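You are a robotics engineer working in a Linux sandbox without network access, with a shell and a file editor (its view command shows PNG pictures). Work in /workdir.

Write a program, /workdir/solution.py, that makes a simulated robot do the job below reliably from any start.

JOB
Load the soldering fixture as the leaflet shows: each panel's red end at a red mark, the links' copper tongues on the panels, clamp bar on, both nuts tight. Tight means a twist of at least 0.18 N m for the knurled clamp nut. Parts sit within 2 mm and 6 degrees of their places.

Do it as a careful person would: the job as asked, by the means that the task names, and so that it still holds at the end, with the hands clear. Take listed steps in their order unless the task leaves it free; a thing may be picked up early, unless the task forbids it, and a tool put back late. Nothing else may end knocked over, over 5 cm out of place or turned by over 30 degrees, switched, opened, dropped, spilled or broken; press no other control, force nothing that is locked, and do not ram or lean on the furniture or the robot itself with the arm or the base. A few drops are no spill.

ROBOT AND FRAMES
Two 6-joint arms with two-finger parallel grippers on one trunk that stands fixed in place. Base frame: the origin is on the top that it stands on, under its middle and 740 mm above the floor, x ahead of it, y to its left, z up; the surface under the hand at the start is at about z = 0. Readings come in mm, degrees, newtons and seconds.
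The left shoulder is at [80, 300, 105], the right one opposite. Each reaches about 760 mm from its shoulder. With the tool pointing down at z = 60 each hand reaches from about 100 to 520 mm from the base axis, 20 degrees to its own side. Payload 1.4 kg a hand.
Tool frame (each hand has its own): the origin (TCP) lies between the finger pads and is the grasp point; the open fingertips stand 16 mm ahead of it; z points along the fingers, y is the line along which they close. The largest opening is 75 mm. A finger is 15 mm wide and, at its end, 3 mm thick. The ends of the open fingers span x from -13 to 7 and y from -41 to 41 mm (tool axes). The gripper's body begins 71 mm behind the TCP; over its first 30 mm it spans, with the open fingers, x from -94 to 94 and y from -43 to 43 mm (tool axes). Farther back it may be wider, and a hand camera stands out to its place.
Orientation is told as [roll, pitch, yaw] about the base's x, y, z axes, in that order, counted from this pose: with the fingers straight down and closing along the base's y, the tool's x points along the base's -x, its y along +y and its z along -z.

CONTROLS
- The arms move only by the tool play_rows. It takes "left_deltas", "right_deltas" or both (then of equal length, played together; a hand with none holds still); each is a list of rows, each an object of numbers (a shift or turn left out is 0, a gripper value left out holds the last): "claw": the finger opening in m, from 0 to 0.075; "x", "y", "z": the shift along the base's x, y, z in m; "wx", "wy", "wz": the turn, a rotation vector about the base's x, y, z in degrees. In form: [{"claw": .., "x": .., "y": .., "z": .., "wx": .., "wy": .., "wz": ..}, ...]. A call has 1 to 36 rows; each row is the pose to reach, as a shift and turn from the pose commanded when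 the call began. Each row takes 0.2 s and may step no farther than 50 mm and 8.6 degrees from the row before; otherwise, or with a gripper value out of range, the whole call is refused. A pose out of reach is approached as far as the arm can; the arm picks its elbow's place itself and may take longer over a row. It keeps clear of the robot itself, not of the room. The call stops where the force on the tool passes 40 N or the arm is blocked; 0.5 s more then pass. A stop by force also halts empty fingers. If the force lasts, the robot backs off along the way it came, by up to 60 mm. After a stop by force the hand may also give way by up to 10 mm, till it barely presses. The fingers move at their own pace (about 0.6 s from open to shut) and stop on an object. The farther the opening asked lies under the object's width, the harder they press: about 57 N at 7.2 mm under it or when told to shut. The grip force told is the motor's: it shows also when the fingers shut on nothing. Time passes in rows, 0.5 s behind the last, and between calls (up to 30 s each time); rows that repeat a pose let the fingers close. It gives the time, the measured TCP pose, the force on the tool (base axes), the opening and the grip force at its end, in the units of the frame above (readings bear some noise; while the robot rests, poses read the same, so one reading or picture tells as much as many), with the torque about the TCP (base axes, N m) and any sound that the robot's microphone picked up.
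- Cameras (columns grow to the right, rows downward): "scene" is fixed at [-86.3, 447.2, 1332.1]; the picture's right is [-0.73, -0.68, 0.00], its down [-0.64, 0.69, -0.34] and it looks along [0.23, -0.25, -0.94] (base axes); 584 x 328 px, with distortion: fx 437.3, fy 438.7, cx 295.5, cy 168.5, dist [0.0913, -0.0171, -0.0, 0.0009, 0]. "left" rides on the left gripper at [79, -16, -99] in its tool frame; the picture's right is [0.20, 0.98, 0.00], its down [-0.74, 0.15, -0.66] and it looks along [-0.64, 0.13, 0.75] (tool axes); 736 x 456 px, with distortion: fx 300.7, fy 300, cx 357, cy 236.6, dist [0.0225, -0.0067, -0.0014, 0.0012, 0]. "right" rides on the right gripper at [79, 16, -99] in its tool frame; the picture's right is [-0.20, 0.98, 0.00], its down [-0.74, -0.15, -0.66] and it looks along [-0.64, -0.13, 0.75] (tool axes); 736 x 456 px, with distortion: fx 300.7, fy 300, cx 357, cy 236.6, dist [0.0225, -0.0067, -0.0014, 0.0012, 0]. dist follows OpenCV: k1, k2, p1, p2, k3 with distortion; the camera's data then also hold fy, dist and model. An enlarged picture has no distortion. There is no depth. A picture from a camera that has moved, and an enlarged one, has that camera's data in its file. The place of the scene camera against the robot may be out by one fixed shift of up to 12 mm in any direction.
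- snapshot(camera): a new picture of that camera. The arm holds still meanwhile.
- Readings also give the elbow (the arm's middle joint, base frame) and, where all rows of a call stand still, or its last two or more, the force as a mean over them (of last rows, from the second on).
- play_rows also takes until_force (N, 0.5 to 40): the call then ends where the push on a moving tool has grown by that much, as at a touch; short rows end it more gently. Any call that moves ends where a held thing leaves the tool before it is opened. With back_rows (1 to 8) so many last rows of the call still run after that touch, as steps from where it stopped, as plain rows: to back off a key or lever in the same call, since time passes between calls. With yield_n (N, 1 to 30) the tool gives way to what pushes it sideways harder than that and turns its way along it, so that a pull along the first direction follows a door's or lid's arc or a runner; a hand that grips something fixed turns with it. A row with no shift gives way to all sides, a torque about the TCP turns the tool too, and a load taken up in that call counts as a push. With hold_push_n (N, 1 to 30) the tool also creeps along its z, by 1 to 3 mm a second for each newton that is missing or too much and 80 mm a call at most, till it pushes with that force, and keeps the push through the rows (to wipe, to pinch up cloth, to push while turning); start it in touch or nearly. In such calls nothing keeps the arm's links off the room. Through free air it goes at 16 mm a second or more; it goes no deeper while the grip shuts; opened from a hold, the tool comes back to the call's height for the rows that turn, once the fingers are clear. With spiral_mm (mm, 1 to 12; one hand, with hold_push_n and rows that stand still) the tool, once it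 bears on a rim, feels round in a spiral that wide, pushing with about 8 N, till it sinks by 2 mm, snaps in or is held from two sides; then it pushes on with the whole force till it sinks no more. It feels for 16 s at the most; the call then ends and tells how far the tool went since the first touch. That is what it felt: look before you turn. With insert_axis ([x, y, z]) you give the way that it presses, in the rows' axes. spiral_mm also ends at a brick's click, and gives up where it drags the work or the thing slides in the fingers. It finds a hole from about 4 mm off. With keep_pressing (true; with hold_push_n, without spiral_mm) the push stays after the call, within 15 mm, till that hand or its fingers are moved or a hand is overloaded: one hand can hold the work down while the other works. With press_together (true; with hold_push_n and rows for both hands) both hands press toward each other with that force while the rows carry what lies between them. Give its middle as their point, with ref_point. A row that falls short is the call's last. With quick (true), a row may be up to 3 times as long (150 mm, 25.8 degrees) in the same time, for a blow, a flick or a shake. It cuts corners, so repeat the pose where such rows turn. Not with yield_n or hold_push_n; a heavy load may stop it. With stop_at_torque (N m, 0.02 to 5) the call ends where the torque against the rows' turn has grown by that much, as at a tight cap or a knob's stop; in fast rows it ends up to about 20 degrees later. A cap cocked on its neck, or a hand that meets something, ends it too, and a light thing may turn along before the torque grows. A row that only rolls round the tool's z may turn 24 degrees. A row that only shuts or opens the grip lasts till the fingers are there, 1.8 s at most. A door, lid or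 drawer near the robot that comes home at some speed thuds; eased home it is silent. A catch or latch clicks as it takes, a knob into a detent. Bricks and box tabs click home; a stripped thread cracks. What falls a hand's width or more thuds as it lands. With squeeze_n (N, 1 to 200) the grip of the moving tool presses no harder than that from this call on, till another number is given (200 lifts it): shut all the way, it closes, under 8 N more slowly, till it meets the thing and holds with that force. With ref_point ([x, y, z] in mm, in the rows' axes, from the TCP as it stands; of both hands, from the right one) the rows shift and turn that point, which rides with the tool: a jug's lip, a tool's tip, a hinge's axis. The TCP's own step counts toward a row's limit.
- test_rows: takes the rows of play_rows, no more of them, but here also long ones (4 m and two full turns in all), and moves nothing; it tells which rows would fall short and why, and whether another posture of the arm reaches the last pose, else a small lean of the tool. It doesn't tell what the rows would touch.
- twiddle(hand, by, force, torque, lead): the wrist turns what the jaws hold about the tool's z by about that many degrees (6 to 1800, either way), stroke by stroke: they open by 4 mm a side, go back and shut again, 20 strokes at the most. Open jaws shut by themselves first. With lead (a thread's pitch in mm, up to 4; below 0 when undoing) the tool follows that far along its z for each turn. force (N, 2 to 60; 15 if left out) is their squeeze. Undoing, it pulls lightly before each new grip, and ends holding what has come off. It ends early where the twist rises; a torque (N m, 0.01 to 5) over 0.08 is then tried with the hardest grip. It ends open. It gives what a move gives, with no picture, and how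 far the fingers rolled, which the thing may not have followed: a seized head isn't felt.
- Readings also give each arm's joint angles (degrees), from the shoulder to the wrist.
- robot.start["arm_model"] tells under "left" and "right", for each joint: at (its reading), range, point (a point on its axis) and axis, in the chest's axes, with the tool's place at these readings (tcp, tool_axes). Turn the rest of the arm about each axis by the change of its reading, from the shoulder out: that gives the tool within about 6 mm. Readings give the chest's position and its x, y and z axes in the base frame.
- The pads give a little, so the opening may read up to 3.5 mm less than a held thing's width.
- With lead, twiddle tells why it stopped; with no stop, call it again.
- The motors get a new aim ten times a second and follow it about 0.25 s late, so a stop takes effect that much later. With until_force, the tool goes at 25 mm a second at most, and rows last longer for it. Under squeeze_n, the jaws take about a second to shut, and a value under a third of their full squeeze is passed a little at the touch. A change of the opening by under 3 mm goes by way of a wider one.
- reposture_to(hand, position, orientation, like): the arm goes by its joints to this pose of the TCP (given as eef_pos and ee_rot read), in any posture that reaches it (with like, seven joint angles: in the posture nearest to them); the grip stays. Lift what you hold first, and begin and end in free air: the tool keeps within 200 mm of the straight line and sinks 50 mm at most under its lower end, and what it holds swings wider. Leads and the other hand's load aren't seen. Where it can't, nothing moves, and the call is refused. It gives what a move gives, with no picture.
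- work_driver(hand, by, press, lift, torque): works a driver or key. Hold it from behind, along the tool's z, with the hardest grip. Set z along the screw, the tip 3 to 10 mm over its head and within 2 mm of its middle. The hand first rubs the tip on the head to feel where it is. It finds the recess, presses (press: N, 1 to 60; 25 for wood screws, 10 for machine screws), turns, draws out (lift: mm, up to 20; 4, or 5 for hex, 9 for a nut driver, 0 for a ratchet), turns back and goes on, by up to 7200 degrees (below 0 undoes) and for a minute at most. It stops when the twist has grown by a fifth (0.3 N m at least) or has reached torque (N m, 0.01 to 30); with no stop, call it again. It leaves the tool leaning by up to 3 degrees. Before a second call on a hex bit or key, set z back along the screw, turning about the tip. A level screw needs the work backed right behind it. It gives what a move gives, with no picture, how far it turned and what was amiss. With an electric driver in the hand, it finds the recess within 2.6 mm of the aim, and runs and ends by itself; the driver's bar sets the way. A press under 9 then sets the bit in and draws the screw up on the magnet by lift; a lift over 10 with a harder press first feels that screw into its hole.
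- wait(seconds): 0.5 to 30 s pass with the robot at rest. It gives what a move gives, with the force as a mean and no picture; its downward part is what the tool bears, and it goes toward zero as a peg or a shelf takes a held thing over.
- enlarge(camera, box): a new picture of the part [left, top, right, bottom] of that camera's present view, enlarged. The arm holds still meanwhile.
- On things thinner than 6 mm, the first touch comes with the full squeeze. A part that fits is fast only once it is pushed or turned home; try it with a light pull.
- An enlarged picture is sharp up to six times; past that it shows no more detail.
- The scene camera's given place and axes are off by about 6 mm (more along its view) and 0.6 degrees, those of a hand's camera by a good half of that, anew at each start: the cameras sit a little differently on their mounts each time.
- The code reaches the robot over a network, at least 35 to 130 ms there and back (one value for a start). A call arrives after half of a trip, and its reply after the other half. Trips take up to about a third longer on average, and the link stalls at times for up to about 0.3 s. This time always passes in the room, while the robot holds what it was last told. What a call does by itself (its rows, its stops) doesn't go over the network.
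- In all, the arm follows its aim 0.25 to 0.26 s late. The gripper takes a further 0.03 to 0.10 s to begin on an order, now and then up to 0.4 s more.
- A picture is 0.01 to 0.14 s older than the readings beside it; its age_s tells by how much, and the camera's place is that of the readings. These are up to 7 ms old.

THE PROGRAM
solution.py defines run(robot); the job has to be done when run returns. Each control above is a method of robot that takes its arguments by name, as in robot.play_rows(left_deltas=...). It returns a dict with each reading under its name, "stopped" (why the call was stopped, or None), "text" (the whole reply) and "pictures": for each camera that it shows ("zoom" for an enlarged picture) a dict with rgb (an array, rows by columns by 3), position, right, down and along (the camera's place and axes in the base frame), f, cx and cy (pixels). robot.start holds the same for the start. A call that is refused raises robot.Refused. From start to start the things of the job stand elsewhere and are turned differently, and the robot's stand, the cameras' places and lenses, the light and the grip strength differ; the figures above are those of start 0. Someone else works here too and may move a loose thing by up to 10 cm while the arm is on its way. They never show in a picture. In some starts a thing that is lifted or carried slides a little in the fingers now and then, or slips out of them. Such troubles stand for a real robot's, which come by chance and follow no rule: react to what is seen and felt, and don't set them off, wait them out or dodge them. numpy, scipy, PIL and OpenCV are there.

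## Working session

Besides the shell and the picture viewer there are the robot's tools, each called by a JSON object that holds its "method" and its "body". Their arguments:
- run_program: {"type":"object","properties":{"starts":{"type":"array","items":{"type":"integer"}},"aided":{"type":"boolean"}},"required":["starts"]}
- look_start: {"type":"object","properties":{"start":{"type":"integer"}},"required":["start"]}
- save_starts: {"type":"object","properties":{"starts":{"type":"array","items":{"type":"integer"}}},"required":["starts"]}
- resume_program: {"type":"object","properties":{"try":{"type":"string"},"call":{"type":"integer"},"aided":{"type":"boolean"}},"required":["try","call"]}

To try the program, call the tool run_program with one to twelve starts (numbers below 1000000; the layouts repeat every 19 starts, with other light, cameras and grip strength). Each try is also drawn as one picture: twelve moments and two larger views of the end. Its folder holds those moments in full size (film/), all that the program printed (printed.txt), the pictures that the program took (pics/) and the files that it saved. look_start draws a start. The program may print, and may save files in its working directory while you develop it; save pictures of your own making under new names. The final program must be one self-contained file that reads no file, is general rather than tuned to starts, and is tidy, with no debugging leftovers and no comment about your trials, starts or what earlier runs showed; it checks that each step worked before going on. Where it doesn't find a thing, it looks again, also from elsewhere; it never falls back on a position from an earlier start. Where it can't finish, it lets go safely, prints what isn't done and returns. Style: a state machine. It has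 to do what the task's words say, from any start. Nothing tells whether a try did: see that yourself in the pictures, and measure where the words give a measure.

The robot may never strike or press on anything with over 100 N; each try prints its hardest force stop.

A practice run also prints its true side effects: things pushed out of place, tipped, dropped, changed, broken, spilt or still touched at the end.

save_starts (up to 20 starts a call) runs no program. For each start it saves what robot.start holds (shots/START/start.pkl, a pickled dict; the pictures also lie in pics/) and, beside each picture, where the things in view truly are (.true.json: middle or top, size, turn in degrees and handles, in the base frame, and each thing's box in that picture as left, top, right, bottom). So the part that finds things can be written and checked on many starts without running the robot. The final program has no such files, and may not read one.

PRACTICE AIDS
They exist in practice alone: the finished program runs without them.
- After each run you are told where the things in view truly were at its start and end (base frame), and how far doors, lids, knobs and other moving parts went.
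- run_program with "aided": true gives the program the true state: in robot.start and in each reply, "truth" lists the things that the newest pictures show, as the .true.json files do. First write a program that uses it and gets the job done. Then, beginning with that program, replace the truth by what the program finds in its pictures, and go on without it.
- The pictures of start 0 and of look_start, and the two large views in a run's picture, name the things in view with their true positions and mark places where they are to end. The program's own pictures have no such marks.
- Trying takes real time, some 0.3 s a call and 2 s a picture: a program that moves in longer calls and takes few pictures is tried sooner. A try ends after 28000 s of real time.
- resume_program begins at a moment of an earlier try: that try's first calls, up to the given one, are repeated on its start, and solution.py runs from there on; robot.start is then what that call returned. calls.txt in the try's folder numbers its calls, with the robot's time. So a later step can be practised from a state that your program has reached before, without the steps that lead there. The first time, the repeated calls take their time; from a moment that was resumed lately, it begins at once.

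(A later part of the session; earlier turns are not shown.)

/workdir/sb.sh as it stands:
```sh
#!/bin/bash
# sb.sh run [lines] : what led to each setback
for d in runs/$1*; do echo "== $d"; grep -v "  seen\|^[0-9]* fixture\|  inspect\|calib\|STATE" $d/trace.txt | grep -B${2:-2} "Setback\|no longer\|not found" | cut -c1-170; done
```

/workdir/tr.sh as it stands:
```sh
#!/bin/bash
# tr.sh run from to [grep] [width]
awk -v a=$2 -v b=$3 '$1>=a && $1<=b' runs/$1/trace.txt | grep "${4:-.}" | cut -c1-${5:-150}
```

{"method": "run_program", "body": {"starts": [96,97,98,99,101,102,103,104,111,114,119,120]}}

```text
start 96: the program ran to its end; ended at 871 s after 711 calls; force stops 0; side effects: none; picture: runs/069_start96/film.png
truly, at the start (base frame, mm): red-tipped solar panel middle [304.0, 208.0, 17.0], turned -116.0 degrees; red-tipped solar panel middle [264.0, 125.0, 17.0], turned 64.0 degrees; red-tipped solar panel middle [361.0, 180.0, 17.0], turned 64.0 degrees; red-tipped solar panel middle [321.0, 97.0, 17.0], turned -116.0 degrees; red-tipped solar panel middle [399.0, 110.0, 17.0], turned -116.0 degrees; tab link middle [147.0, -410.0, 11.0], turned -25.0 degrees; tab link middle [182.0, -554.0, 11.0], turned 24.0 degrees; tab link middle [245.0, -376.0, 12.0], turned -178.0 degrees; tab link middle [298.0, -609.0, 15.0], turned 135.0 degrees; clamp bar middle [390.0, -213.0, 6.0], turned -86.0 degrees; knurled clamp nut middle [374.0, -476.0, 12.0], turned -72.0 degrees; knurled clamp nut middle [365.0, -590.0, 12.0], turned -99.0 degrees; leaflet middle [569.0, -253.0, 133.0], turned -95.0 degrees; panel rest middle [341.0, 138.0, 8.0], turned -116.0 degrees; black parts tray middle [316.0, -542.0, 5.0], turned -99.0 degrees
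truly, at the end (base frame, mm): red-tipped solar panel middle [262.0, -132.0, 22.0], turned 180.0 degrees; red-tipped solar panel middle [262.0, -190.0, 22.0], turned 0.0 degrees; red-tipped solar panel middle [262.0, -74.0, 22.0], turned 0.0 degrees; red-tipped solar panel middle [262.0, -248.0, 22.0], turned -180.0 degrees; red-tipped solar panel middle [262.0, -306.0, 22.0], turned 0.0 degrees; tab link middle [227.0, -277.0, 23.0], turned 90.0 degrees; tab link middle [228.0, -161.0, 23.0], turned 90.0 degrees; tab link middle [297.0, -103.0, 23.0], turned -90.0 degrees; tab link middle [297.0, -219.0, 23.0], turned -90.0 degrees; clamp bar middle [262.0, -191.0, 29.0], turned -90.0 degrees; knurled clamp nut middle [262.0, -348.0, 43.0], turned -32.0 degrees; knurled clamp nut middle [262.0, -32.0, 43.0], turned 20.0 degrees; black parts tray middle [316.0, -542.0, 5.0], turned -99.0 degrees; panel rest middle [341.0, 138.0, 8.0], turned -116.0 degrees; leaflet middle [569.0, -253.0, 133.0], turned -95.0 degrees
Setback with the link between panels 3 and 4: the part is not where it was.
The fixture is loaded and both nuts are tight.
real s 1382 cpu 79 calls 711

start 97: the program ran to its end; ended at 908 s after 841 calls; force stops 0; side effects: none; picture: runs/069_start97/film.png
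truly, at the start (base frame, mm): red-tipped solar panel middle [136.0, 186.0, 17.0], turned -103.0 degrees; red-tipped solar panel middle [115.0, 97.0, 17.0], turned 77.0 degrees; red-tipped solar panel middle [198.0, 172.0, 17.0], turned 77.0 degrees; red-tipped solar panel middle [177.0, 82.0, 17.0], turned -103.0 degrees; red-tipped solar panel middle [250.0, 113.0, 17.0], turned -103.0 degrees; tab link middle [178.0, -498.0, 15.0], turned -141.0 degrees; tab link middle [140.0, -581.0, 15.0], turned -112.0 degrees; tab link middle [269.0, -498.0, 15.0], turned -117.0 degrees; tab link middle [213.0, -587.0, 15.0], turned 82.0 degrees; clamp bar middle [359.0, -120.0, 6.0], turned -88.0 degrees; knurled clamp nut middle [455.0, -442.0, 8.0], turned -168.0 degrees; knurled clamp nut middle [260.0, -652.0, 12.0], turned -76.0 degrees; leaflet middle [559.0, -170.0, 133.0], turned -82.0 degrees; panel rest middle [188.0, 127.0, 8.0], turned -103.0 degrees; black parts tray middle [213.0, -554.0, 5.0], turned -112.0 degrees
truly, at the end (base frame, mm): red-tipped solar panel middle [262.0, -132.0, 22.0], turned -180.0 degrees; red-tipped solar panel middle [262.0, -306.0, 22.0], turned 0.0 degrees; red-tipped solar panel middle [262.0, -190.0, 22.0], turned 0.0 degrees; red-tipped solar panel middle [262.0, -248.0, 22.0], turned -180.0 degrees; red-tipped solar panel middle [262.0, -74.0, 22.0], turned 0.0 degrees; tab link middle [227.0, -277.0, 23.0], turned 90.0 degrees; tab link middle [227.0, -161.0, 23.0], turned 90.0 degrees; tab link middle [297.0, -219.0, 23.0], turned -90.0 degrees; tab link middle [296.0, -103.0, 23.0], turned -90.0 degrees; clamp bar middle [261.0, -190.0, 29.0], turned -90.0 degrees; knurled clamp nut middle [262.0, -348.0, 43.0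], turned 50.0 degrees; knurled clamp nut middle [262.0, -32.0, 43.0], turned 67.0 degrees; black parts tray middle [213.0, -553.0, 5.0], turned -112.0 degrees; panel rest middle [188.0, 127.0, 8.0], turned -103.0 degrees; leaflet middle [559.0, -170.0, 133.0], turned -82.0 degrees
The fixture is loaded and both nuts are tight.
real s 1484 cpu 90 calls 841

start 98: the program ran to its end; ended at 916 s after 857 calls; force stops 0; side effects: none; picture: runs/069_start98/film.png
truly, at the start (base frame, mm): red-tipped solar panel middle [135.0, 119.0, 17.0], turned -73.0 degrees; red-tipped solar panel middle [163.0, 31.0, 17.0], turned 107.0 degrees; red-tipped solar panel middle [196.0, 138.0, 17.0], turned 107.0 degrees; red-tipped solar panel middle [224.0, 50.0, 17.0], turned -73.0 degrees; red-tipped solar panel middle [271.0, 113.0, 17.0], turned -73.0 degrees; tab link middle [165.0, -367.0, 11.0], turned 27.0 degrees; tab link middle [151.0, -534.0, 11.0], turned -88.0 degrees; tab link middle [295.0, -462.0, 15.0], turned -90.0 degrees; tab link middle [287.0, -589.0, 15.0], turned -175.0 degrees; clamp bar middle [379.0, -169.0, 6.0], turned 88.0 degrees; knurled clamp nut middle [365.0, -433.0, 12.0], turned 103.0 degrees; knurled clamp nut middle [361.0, -523.0, 12.0], turned -23.0 degrees; leaflet middle [581.0, -210.0, 133.0], turned -94.0 degrees; black parts tray middle [297.0, -515.0, 5.0], turned -90.0 degrees; panel rest middle [210.0, 94.0, 8.0], turned -73.0 degrees
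truly, at the end (base frame, mm): red-tipped solar panel middle [262.0, -248.0, 22.0], turned 180.0 degrees; red-tipped solar panel middle [262.0, -306.0, 22.0], turned 0.0 degrees; red-tipped solar panel middle [262.0, -190.0, 22.0], turned 0.0 degrees; red-tipped solar panel middle [262.0, -132.0, 22.0], turned 180.0 degrees; red-tipped solar panel middle [262.0, -74.0, 22.0], turned 0.0 degrees; tab link middle [297.0, -219.0, 23.0], turned -90.0 degrees; tab link middle [228.0, -277.0, 23.0], turned 90.0 degrees; tab link middle [228.0, -161.0, 23.0], turned 90.0 degrees; tab link middle [296.0, -103.0, 23.0], turned -90.0 degrees; clamp bar middle [262.0, -191.0, 29.0], turned 90.0 degrees; knurled clamp nut middle [262.0, -32.0, 43.0], turned 118.0 degrees; knurled clamp nut middle [262.0, -348.0, 43.0], turned -74.0 degrees; black parts tray middle [297.0, -515.0, 5.0], turned -90.0 degrees; panel rest middle [210.0, 94.0, 8.0], turned -73.0 degrees; leaflet middle [581.0, -210.0, 133.0], turned -94.0 degrees
Setback with the panel 3: the part is not where it was.
The fixture is loaded and both nuts are tight.
real s 1508 cpu 86 calls 857

start 99: the program ran to its end; ended at 954 s after 766 calls; force stops 0; side effects: none; picture: runs/069_start99/film.png
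truly, at the start (base frame, mm): red-tipped solar panel middle [304.0, 369.0, 17.0], turned -106.0 degrees; red-tipped solar panel middle [279.0, 281.0, 17.0], turned 74.0 degrees; red-tipped solar panel middle [366.0, 352.0, 17.0], turned 74.0 degrees; red-tipped solar panel middle [340.0, 263.0, 17.0], turned -106.0 degrees; red-tipped solar panel middle [414.0, 290.0, 17.0], turned -106.0 degrees; tab link middle [215.0, -342.0, 15.0], turned 67.0 degrees; tab link middle [172.0, -453.0, 11.0], turned 54.0 degrees; tab link middle [265.0, -289.0, 15.0], turned -79.0 degrees; tab link middle [293.0, -437.0, 15.0], turned -173.0 degrees; clamp bar middle [438.0, -122.0, 6.0], turned 93.0 degrees; knurled clamp nut middle [347.0, -311.0, 12.0], turned 155.0 degrees; knurled clamp nut middle [397.0, -397.0, 10.0], turned 118.0 degrees; panel rest middle [353.0, 308.0, 8.0], turned -106.0 degrees; black parts tray middle [277.0, -341.0, 5.0], turned -79.0 degrees; leaflet middle [586.0, -20.0, 133.0], turned -91.0 degrees
truly, at the end (base frame, mm): red-tipped solar panel middle [262.0, 68.0, 22.0], turned -180.0 degrees; red-tipped solar panel middle [262.0, -106.0, 22.0], turned 0.0 degrees; red-tipped solar panel middle [262.0, 126.0, 22.0], turned 0.0 degrees; red-tipped solar panel middle [262.0, 10.0, 22.0], turned 0.0 degrees; red-tipped solar panel middle [262.0, -48.0, 22.0], turned -180.0 degrees; tab link middle [228.0, 39.0, 23.0], turned 90.0 degrees; tab link middle [296.0, 97.0, 23.0], turned -90.0 degrees; tab link middle [228.0, -77.0, 23.0], turned 90.0 degrees; tab link middle [297.0, -19.0, 23.0], turned -90.0 degrees; clamp bar middle [262.0, 9.0, 29.0], turned 90.0 degrees; knurled clamp nut middle [262.0, -148.0, 43.0], turned 152.0 degrees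; knurled clamp nut middle [262.0, 168.0, 43.0], turned 59.0 degrees; black parts tray middle [277.0, -341.0, 5.0], turned -79.0 degrees; panel rest middle [353.0, 308.0, 8.0], turned -106.0 degrees
The fixture is loaded and both nuts are tight.
real s 1598 cpu 107 calls 766

start 101: the program ran to its end; ended at 1015 s after 972 calls; force stops 0; side effects: none; picture: runs/069_start101/film.png
truly, at the start (base frame, mm): red-tipped solar panel middle [81.0, 550.0, 17.0], turned -52.0 degrees; red-tipped solar panel middle [137.0, 477.0, 17.0], turned 128.0 degrees; red-tipped solar panel middle [131.0, 589.0, 17.0], turned 128.0 degrees; red-tipped solar panel middle [187.0, 516.0, 17.0], turned -52.0 degrees; red-tipped solar panel middle [210.0, 591.0, 17.0], turned -52.0 degrees; tab link middle [183.0, -114.0, 15.0], turned 90.0 degrees; tab link middle [169.0, -206.0, 15.0], turned -85.0 degrees; tab link middle [214.0, 9.0, 11.0], turned 7.0 degrees; tab link middle [224.0, -202.0, 15.0], turned -85.0 degrees; clamp bar middle [352.0, 237.0, 6.0], turned -95.0 degrees; knurled clamp nut middle [283.0, -131.0, 12.0], turned -49.0 degrees; knurled clamp nut middle [380.0, -141.0, 8.0], turned 17.0 degrees; leaflet middle [559.0, 92.0, 133.0], turned -85.0 degrees; black parts tray middle [222.0, -149.0, 5.0], turned -85.0 degrees; panel rest middle [159.0, 552.0, 8.0], turned -52.0 degrees
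truly, at the end (base frame, mm): red-tipped solar panel middle [262.0, 152.0, 22.0], turned -180.0 degrees; red-tipped solar panel middle [262.0, 94.0, 22.0], turned 0.0 degrees; red-tipped solar panel middle [262.0, 326.0, 22.0], turned 0.0 degrees; red-tipped solar panel middle [262.0, 210.0, 22.0], turned 0.0 degrees; red-tipped solar panel middle [262.0, 268.0, 22.0], turned 180.0 degrees; tab link middle [296.0, 297.0, 23.0], turned -90.0 degrees; tab link middle [297.0, 181.0, 23.0], turned -90.0 degrees; tab link middle [228.0, 239.0, 23.0], turned 90.0 degrees; tab link middle [228.0, 123.0, 23.0], turned 90.0 degrees; clamp bar middle [262.0, 210.0, 29.0], turned -90.0 degrees; knurled clamp nut middle [262.0, 368.0, 43.0], turned -113.0 degrees; knurled clamp nut middle [262.0, 52.0, 43.0], turned -43.0 degrees; panel rest middle [159.0, 552.0, 8.0], turned -52.0 degrees; black parts tray middle [222.0, -149.0, 5.0], turned -85.0 degrees
Setback with the link between panels 1 and 2: the part does not go into its place.
The fixture is loaded and both nuts are tight.
real s 1694 cpu 116 calls 972

start 102: the program ran to its end; ended at 825 s after 733 calls; force stops 0; side effects: none; picture: runs/069_start102/film.png
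truly, at the start (base frame, mm): red-tipped solar panel middle [187.0, 237.0, 17.0], turned -78.0 degrees; red-tipped solar panel middle [206.0, 147.0, 17.0], turned 102.0 degrees; red-tipped solar panel middle [250.0, 250.0, 17.0], turned 102.0 degrees; red-tipped solar panel middle [269.0, 160.0, 17.0], turned -78.0 degrees; red-tipped solar panel middle [322.0, 218.0, 17.0], turned -78.0 degrees; tab link middle [228.0, -411.0, 15.0], turned -65.0 degrees; tab link middle [153.0, -540.0, 11.0], turned -34.0 degrees; tab link middle [293.0, -316.0, 15.0], turned 137.0 degrees; tab link middle [290.0, -454.0, 15.0], turned -88.0 degrees; clamp bar middle [368.0, -95.0, 6.0], turned -89.0 degrees; knurled clamp nut middle [451.0, -470.0, 8.0], turned 179.0 degrees; knurled clamp nut middle [334.0, -471.0, 12.0], turned -103.0 degrees; black parts tray middle [291.0, -401.0, 5.0], turned -88.0 degrees; panel rest middle [259.0, 205.0, 8.0], turned -78.0 degrees
truly, at the end (base frame, mm): red-tipped solar panel middle [262.0, -148.0, 22.0], turned 180.0 degrees; red-tipped solar panel middle [262.0, -206.0, 22.0], turned 0.0 degrees; red-tipped solar panel middle [262.0, -32.0, 22.0], turned 180.0 degrees; red-tipped solar panel middle [262.0, -90.0, 22.0], turned 0.0 degrees; red-tipped solar panel middle [262.0, 26.0, 22.0], turned 0.0 degrees; tab link middle [227.0, -61.0, 23.0], turned 90.0 degrees; tab link middle [228.0, -177.0, 23.0], turned 90.0 degrees; tab link middle [296.0, -3.0, 23.0], turned -90.0 degrees; tab link middle [297.0, -119.0, 23.0], turned -90.0 degrees; clamp bar middle [263.0, -90.0, 29.0], turned -90.0 degrees; knurled clamp nut middle [262.0, 68.0, 43.0], turned 142.0 degrees; knurled clamp nut middle [262.0, -248.0, 43.0], turned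 -128.0 degrees; black parts tray middle [291.0, -401.0, 5.0], turned -88.0 degrees; panel rest middle [259.0, 205.0, 8.0], turned -78.0 degrees; leaflet middle [542.0, -143.0, 133.0], turned -87.0 degrees
Setback with the link between panels 1 and 2: the part is not where it was.
The fixture is loaded and both nuts are tight.
real s 1371 cpu 97 calls 733

start 103: the program ran to its end; ended at 808 s after 719 calls; force stops 0; side effects: none; picture: runs/069_start103/film.png
truly, at the start (base frame, mm): red-tipped solar panel middle [119.0, 128.0, 17.0], turned -86.0 degrees; red-tipped solar panel middle [125.0, 36.0, 17.0], turned 94.0 degrees; red-tipped solar panel middle [183.0, 133.0, 17.0], turned 94.0 degrees; red-tipped solar panel middle [189.0, 41.0, 17.0], turned -86.0 degrees; red-tipped solar panel middle [250.0, 91.0, 17.0], turned -86.0 degrees; tab link middle [153.0, -440.0, 15.0], turned -87.0 degrees; tab link middle [332.0, -650.0, 11.0], turned 162.0 degrees; tab link middle [202.0, -457.0, 15.0], turned -72.0 degrees; tab link middle [214.0, -542.0, 15.0], turned -87.0 degrees; clamp bar middle [372.0, -149.0, 6.0], turned -94.0 degrees; knurled clamp nut middle [297.0, -468.0, 12.0], turned 126.0 degrees; knurled clamp nut middle [403.0, -515.0, 8.0], turned -14.0 degrees; leaflet middle [555.0, -147.0, 133.0], turned -79.0 degrees; black parts tray middle [214.0, -489.0, 5.0], turned -87.0 degrees; panel rest middle [186.0, 87.0, 8.0], turned -86.0 degrees
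truly, at the end (base frame, mm): red-tipped solar panel middle [262.0, -74.0, 22.0], turned 0.0 degrees; red-tipped solar panel middle [262.0, -306.0, 22.0], turned 0.0 degrees; red-tipped solar panel middle [262.0, -190.0, 22.0], turned 0.0 degrees; red-tipped solar panel middle [262.0, -132.0, 22.0], turned 180.0 degrees; red-tipped solar panel middle [262.0, -248.0, 22.0], turned 180.0 degrees; tab link middle [228.0, -277.0, 23.0], turned 90.0 degrees; tab link middle [296.0, -103.0, 23.0], turned -90.0 degrees; tab link middle [296.0, -219.0, 23.0], turned -90.0 degrees; tab link middle [228.0, -161.0, 23.0], turned 90.0 degrees; clamp bar middle [262.0, -190.0, 29.0], turned -90.0 degrees; knurled clamp nut middle [262.0, -32.0, 43.0], turned -116.0 degrees; knurled clamp nut middle [262.0, -348.0, 43.0], turned 22.0 degrees; black parts tray middle [214.0, -489.0, 5.0], turned -87.0 degrees; panel rest middle [186.0, 87.0, 8.0], turned -86.0 degrees
The fixture is loaded and both nuts are tight.
real s 1342 cpu 76 calls 719

start 104: the program ran to its end; ended at 1010 s after 925 calls; force stops 0; side effects: none; picture: runs/069_start104/film.png
truly, at the start (base frame, mm): red-tipped solar panel middle [273.0, 257.0, 17.0], turned -91.0 degrees; red-tipped solar panel middle [272.0, 165.0, 17.0], turned 89.0 degrees; red-tipped solar panel middle [337.0, 257.0, 17.0], turned 89.0 degrees; red-tipped solar panel middle [336.0, 165.0, 17.0], turned -91.0 degrees; red-tipped solar panel middle [401.0, 210.0, 17.0], turned -91.0 degrees; tab link middle [177.0, -347.0, 15.0], turned -94.0 degrees; tab link middle [169.0, -452.0, 15.0], turned -94.0 degrees; tab link middle [283.0, -337.0, 15.0], turned -9.0 degrees; tab link middle [204.0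, -501.0, 16.0], turned 86.0 degrees; clamp bar middle [368.0, -188.0, 6.0], turned 90.0 degrees; knurled clamp nut middle [377.0, -415.0, 8.0], turned 28.0 degrees; knurled clamp nut middle [303.0, -510.0, 12.0], turned -5.0 degrees; panel rest middle [337.0, 211.0, 8.0], turned -91.0 degrees; leaflet middle [540.0, -123.0, 133.0], turned -93.0 degrees; black parts tray middle [230.0, -404.0, 5.0], turned -94.0 degrees
truly, at the end (base frame, mm): red-tipped solar panel middle [262.0, -148.0, 22.0], turned 180.0 degrees; red-tipped solar panel middle [262.0, -206.0, 22.0], turned 0.0 degrees; red-tipped solar panel middle [262.0, -32.0, 22.0], turned 180.0 degrees; red-tipped solar panel middle [262.0, -90.0, 22.0], turned 0.0 degrees; red-tipped solar panel middle [262.0, 26.0, 22.0], turned 0.0 degrees; tab link middle [297.0, -3.0, 23.0], turned -90.0 degrees; tab link middle [227.0, -61.0, 23.0], turned 90.0 degrees; tab link middle [297.0, -119.0, 23.0], turned -90.0 degrees; tab link middle [227.0, -177.0, 23.0], turned 90.0 degrees; clamp bar middle [262.0, -90.0, 29.0], turned 90.0 degrees; knurled clamp nut middle [262.0, -248.0, 43.0], turned -77.0 degrees; knurled clamp nut middle [262.0, 68.0, 43.0], turned 155.0 degrees; black parts tray middle [232.0, -408.0, 5.0], turned -95.0 degrees; panel rest middle [337.0, 211.0, 8.0], turned -91.0 degrees
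The fixture is loaded and both nuts are tight.
real s 1683 cpu 109 calls 925

start 111: the program ran to its end; ended at 992 s after 938 calls; force stops 0; side effects: none; picture: runs/069_start111/film.png
truly, at the start (base frame, mm): red-tipped solar panel middle [227.0, 239.0, 17.0], turned -118.0 degrees; red-tipped solar panel middle [183.0, 158.0, 17.0], turned 62.0 degrees; red-tipped solar panel middle [284.0, 209.0, 17.0], turned 62.0 degrees; red-tipped solar panel middle [240.0, 128.0, 17.0], turned -118.0 degrees; red-tipped solar panel middle [318.0, 138.0, 17.0], turned -118.0 degrees; tab link middle [146.0, -439.0, 16.0], turned -90.0 degrees; tab link middle [149.0, -585.0, 15.0], turned -90.0 degrees; tab link middle [208.0, -472.0, 15.0], turned 31.0 degrees; tab link middle [244.0, -593.0, 15.0], turned 26.0 degrees; clamp bar middle [414.0, -186.0, 6.0], turned 102.0 degrees; knurled clamp nut middle [404.0, -436.0, 8.0], turned 158.0 degrees; knurled clamp nut middle [349.0, -431.0, 8.0], turned -50.0 degrees; panel rest middle [262.0, 168.0, 8.0], turned -118.0 degrees; leaflet middle [596.0, -190.0, 133.0], turned -90.0 degrees; black parts tray middle [207.0, -532.0, 5.0], turned -90.0 degrees
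truly, at the end (base frame, mm): red-tipped solar panel middle [262.0, -132.0, 22.0], turned -180.0 degrees; red-tipped solar panel middle [262.0, -306.0, 22.0], turned 0.0 degrees; red-tipped solar panel middle [262.0, -190.0, 22.0], turned 0.0 degrees; red-tipped solar panel middle [262.0, -248.0, 22.0], turned 180.0 degrees; red-tipped solar panel middle [262.0, -74.0, 22.0], turned 0.0 degrees; tab link middle [228.0, -277.0, 23.0], turned 90.0 degrees; tab link middle [228.0, -161.0, 23.0], turned 90.0 degrees; tab link middle [296.0, -219.0, 23.0], turned -90.0 degrees; tab link middle [296.0, -103.0, 23.0], turned -90.0 degrees; clamp bar middle [263.0, -190.0, 29.0], turned 90.0 degrees; knurled clamp nut middle [262.0, -348.0, 43.0], turned 21.0 degrees; knurled clamp nut middle [262.0, -32.0, 43.0], turned -118.0 degrees; black parts tray middle [208.0, -528.0, 5.0], turned -89.0 degrees; panel rest middle [262.0, 168.0, 8.0], turned -118.0 degrees
The fixture is loaded and both nuts are tight.
real s 1649 cpu 85 calls 938

start 114: the program ran to its end; ended at 823 s after 783 calls; force stops 0; side effects: none; picture: runs/069_start114/film.png
truly, at the start (base frame, mm): red-tipped solar panel middle [200.0, 389.0, 17.0], turned -91.0 degrees; red-tipped solar panel middle [198.0, 297.0, 17.0], turned 89.0 degrees; red-tipped solar panel middle [264.0, 388.0, 17.0], turned 89.0 degrees; red-tipped solar panel middle [262.0, 296.0, 17.0], turned -91.0 degrees; red-tipped solar panel middle [327.0, 341.0, 17.0], turned -91.0 degrees; tab link middle [104.0, -30.0, 11.0], turned -92.0 degrees; tab link middle [137.0, -188.0, 11.0], turned 110.0 degrees; tab link middle [289.0, -180.0, 15.0], turned -174.0 degrees; tab link middle [306.0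, -321.0, 15.0], turned -95.0 degrees; clamp bar middle [394.0, 85.0, 6.0], turned 93.0 degrees; knurled clamp nut middle [369.0, -176.0, 12.0], turned 41.0 degrees; knurled clamp nut middle [352.0, -354.0, 12.0], turned 58.0 degrees; black parts tray middle [314.0, -268.0, 5.0], turned -95.0 degrees; panel rest middle [263.0, 342.0, 8.0], turned -91.0 degrees; leaflet middle [596.0, 60.0, 133.0], turned -90.0 degrees
truly, at the end (base frame, mm): red-tipped solar panel middle [262.0, 118.0, 22.0], turned 180.0 degrees; red-tipped solar panel middle [262.0, 2.0, 22.0], turned 180.0 degrees; red-tipped solar panel middle [262.0, -56.0, 22.0], turned 0.0 degrees; red-tipped solar panel middle [262.0, 176.0, 22.0], turned 1.0 degrees; red-tipped solar panel middle [262.0, 60.0, 22.0], turned 0.0 degrees; tab link middle [297.0, 147.0, 23.0], turned -90.0 degrees; tab link middle [227.0, -27.0, 23.0], turned 90.0 degrees; tab link middle [296.0, 31.0, 23.0], turned -90.0 degrees; tab link middle [228.0, 89.0, 23.0], turned 90.0 degrees; clamp bar middle [262.0, 60.0, 29.0], turned 90.0 degrees; knurled clamp nut middle [262.0, 218.0, 43.0], turned -22.0 degrees; knurled clamp nut middle [262.0, -98.0, 43.0], turned 3.0 degrees; panel rest middle [263.0, 342.0, 8.0], turned -91.0 degrees; black parts tray middle [314.0, -268.0, 5.0], turned -95.0 degrees
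The fixture is loaded and both nuts are tight.
real s 1391 cpu 83 calls 783

start 119: the program ran to its end; ended at 1024 s after 882 calls; force stops 0; side effects: none; picture: runs/069_start119/film.png
truly, at the start (base frame, mm): red-tipped solar panel middle [250.0, 310.0, 17.0], turned -102.0 degrees; red-tipped solar panel middle [232.0, 220.0, 17.0], turned 78.0 degrees; red-tipped solar panel middle [313.0, 297.0, 17.0], turned 78.0 degrees; red-tipped solar panel middle [295.0, 207.0, 17.0], turned -102.0 degrees; red-tipped solar panel middle [367.0, 239.0, 17.0], turned -102.0 degrees; tab link middle [163.0, -348.0, 16.0], turned 13.0 degrees; tab link middle [162.0, -465.0, 11.0], turned 120.0 degrees; tab link middle [246.0, -369.0, 15.0], turned -77.0 degrees; tab link middle [270.0, -472.0, 15.0], turned -77.0 degrees; clamp bar middle [366.0, -56.0, 6.0], turned -83.0 degrees; knurled clamp nut middle [320.0, -307.0, 12.0], turned 164.0 degrees; knurled clamp nut middle [498.0, -381.0, 8.0], turned 45.0 degrees; panel rest middle [304.0, 252.0, 8.0], turned -102.0 degrees; black parts tray middle [260.0, -420.0, 5.0], turned -77.0 degrees; leaflet middle [578.0, -43.0, 133.0], turned -94.0 degrees
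truly, at the end (base frame, mm): red-tipped solar panel middle [262.0, -148.0, 22.0], turned 180.0 degrees; red-tipped solar panel middle [262.0, 26.0, 22.0], turned 0.0 degrees; red-tipped solar panel middle [262.0, -90.0, 22.0], turned 0.0 degrees; red-tipped solar panel middle [262.0, -32.0, 22.0], turned 180.0 degrees; red-tipped solar panel middle [262.0, -206.0, 22.0], turned 0.0 degrees; tab link middle [227.0, -177.0, 23.0], turned 90.0 degrees; tab link middle [297.0, -3.0, 23.0], turned -90.0 degrees; tab link middle [296.0, -119.0, 23.0], turned -90.0 degrees; tab link middle [228.0, -61.0, 23.0], turned 90.0 degrees; clamp bar middle [262.0, -90.0, 29.0], turned -90.0 degrees; knurled clamp nut middle [262.0, -248.0, 43.0], turned -156.0 degrees; knurled clamp nut middle [262.0, 68.0, 43.0], turned 14.0 degrees; black parts tray middle [291.0, -416.0, 5.0], turned -73.0 degrees; panel rest middle [304.0, 252.0, 8.0], turned -102.0 degrees
The fixture is loaded and both nuts are tight.
real s 1765 cpu 87 calls 882

start 120: the program ran to its end; ended at 913 s after 846 calls; force stops 0; side effects: none; picture: runs/069_start120/film.png
truly, at the start (base frame, mm): red-tipped solar panel middle [81.0, 550.0, 17.0], turned -52.0 degrees; red-tipped solar panel middle [137.0, 477.0, 17.0], turned 128.0 degrees; red-tipped solar panel middle [131.0, 589.0, 17.0], turned 128.0 degrees; red-tipped solar panel middle [187.0, 516.0, 17.0], turned -52.0 degrees; red-tipped solar panel middle [210.0, 591.0, 17.0], turned -52.0 degrees; tab link middle [183.0, -114.0, 15.0], turned 90.0 degrees; tab link middle [169.0, -206.0, 15.0], turned -85.0 degrees; tab link middle [214.0, 9.0, 11.0], turned 7.0 degrees; tab link middle [224.0, -202.0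, 15.0], turned -85.0 degrees; clamp bar middle [352.0, 237.0, 6.0], turned -95.0 degrees; knurled clamp nut middle [283.0, -131.0, 12.0], turned -49.0 degrees; knurled clamp nut middle [380.0, -141.0, 8.0], turned 17.0 degrees; leaflet middle [559.0, 92.0, 133.0], turned -85.0 degrees; black parts tray middle [222.0, -149.0, 5.0], turned -85.0 degrees; panel rest middle [159.0, 552.0, 8.0], turned -52.0 degrees
truly, at the end (base frame, mm): red-tipped solar panel middle [262.0, 152.0, 22.0], turned 180.0 degrees; red-tipped solar panel middle [262.0, 326.0, 22.0], turned 0.0 degrees; red-tipped solar panel middle [262.0, 210.0, 22.0], turned 0.0 degrees; red-tipped solar panel middle [262.0, 268.0, 22.0], turned 180.0 degrees; red-tipped solar panel middle [262.0, 94.0, 22.0], turned 0.0 degrees; tab link middle [296.0, 297.0, 23.0], turned -90.0 degrees; tab link middle [296.0, 181.0, 23.0], turned -90.0 degrees; tab link middle [227.0, 239.0, 23.0], turned 89.0 degrees; tab link middle [227.0, 123.0, 23.0], turned 89.0 degrees; clamp bar middle [262.0, 210.0, 29.0], turned -90.0 degrees; knurled clamp nut middle [262.0, 368.0, 43.0], turned 96.0 degrees; knurled clamp nut middle [262.0, 52.0, 43.0], turned -50.0 degrees; panel rest middle [159.0, 552.0, 8.0], turned -52.0 degrees; black parts tray middle [222.0, -149.0, 5.0], turned -85.0 degrees
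The fixture is loaded and both nuts are tight.
real s 1546 cpu 90 calls 846
```

```bash
cd /workdir && cp -r src src_bak_069 && ./sb.sh 069 | head -60 && cat build.sh && wc -l src/*
```

```text
== runs/069_start101
385 held v384 (302.1 292.7 19.2 y90.1 t0.2) sh0.98 n63 m61 d[-0. -0. 0. 0. -0. 0.]
385 push [-0.4 -0.6 7.9 -0.3 -0. 0.2] -1.50 [1.1 0.6 8. ]
386 PRINT Setback with the link between panels 1 and 2: the part does not go into its place.
== runs/069_start102
179 unchecked []
191 plan link between panels 1 and 2 right (290.9 -319.3 5.2 y-43.0 t1.0)->(304.2 -2.8 12.0 y90.1 t0.0) lean0 True c2
193 PRINT Setback with the link between panels 1 and 2: the part is not where it was.
== runs/069_start103
== runs/069_start104
== runs/069_start111
== runs/069_start114
== runs/069_start119
== runs/069_start120
== runs/069_start96
226 verify v225 (301.4 -104.8 13.0 y90.3 t0.5) sh0.98 n106 m102 d[ 0.1 -0.2 -0.1 0. -0. 0.1]
239 plan link between panels 3 and 4 right (294.0 -612.7 6.7 y-45.4 t0.1)->(302.6 -221.0 12.0 y90.1 t0.0) lean0 True c1
242 PRINT Setback with the link between panels 3 and 4: the part is not where it was.
== runs/069_start97
== runs/069_start98
69 verify v68 (262.7 -74.5 20.0 y179.6 t0.2) sh1.00 n179 m179 d[ 0.1 0.5 -0.1 0.3 0.1 -0. ]
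88 plan panel 3 right (199.1 137.7 15.5 y-72.7 t0.8)->(262.9 -190.6 20.0 y179.7 t0.0) lean14 True c10
93 PRINT Setback with the panel 3: the part is not where it was.
== runs/069_start99
#!/bin/bash
# build.sh [extra files...] : joins the sources (and any test files) into solution.py; without extras the trace lines go
cd /workdir
python3 - "$@" <<'P'
import glob,sys,re
t='\n\n\n'.join(open(f).read().strip('\n') for f in sorted(glob.glob('src/*.py'))+sys.argv[1:])+'\n'
if not sys.argv[1:]: t=re.sub(r'(?m)^ *trace\(.*\n','',t)
open('solution.py','w').write(t)
P
python3 -m py_compile solution.py && wc -l solution.py
   104 src/a_geom.py
   289 src/b_shape.py
    65 src/c_things.py
   216 src/d_find.py
   125 src/e_kin.py
   237 src/f_arm.py
   211 src/g_bench.py
   263 src/h_plan.py
   606 src/i_job.py
  2116 total
```

```bash
cd /workdir && ./tr.sh runs/069_start101 370 420 "" 200 | head -60
```

```text
awk: fatal: cannot open file `runs/runs/069_start101/trace.txt' for reading: No such file or directory
```

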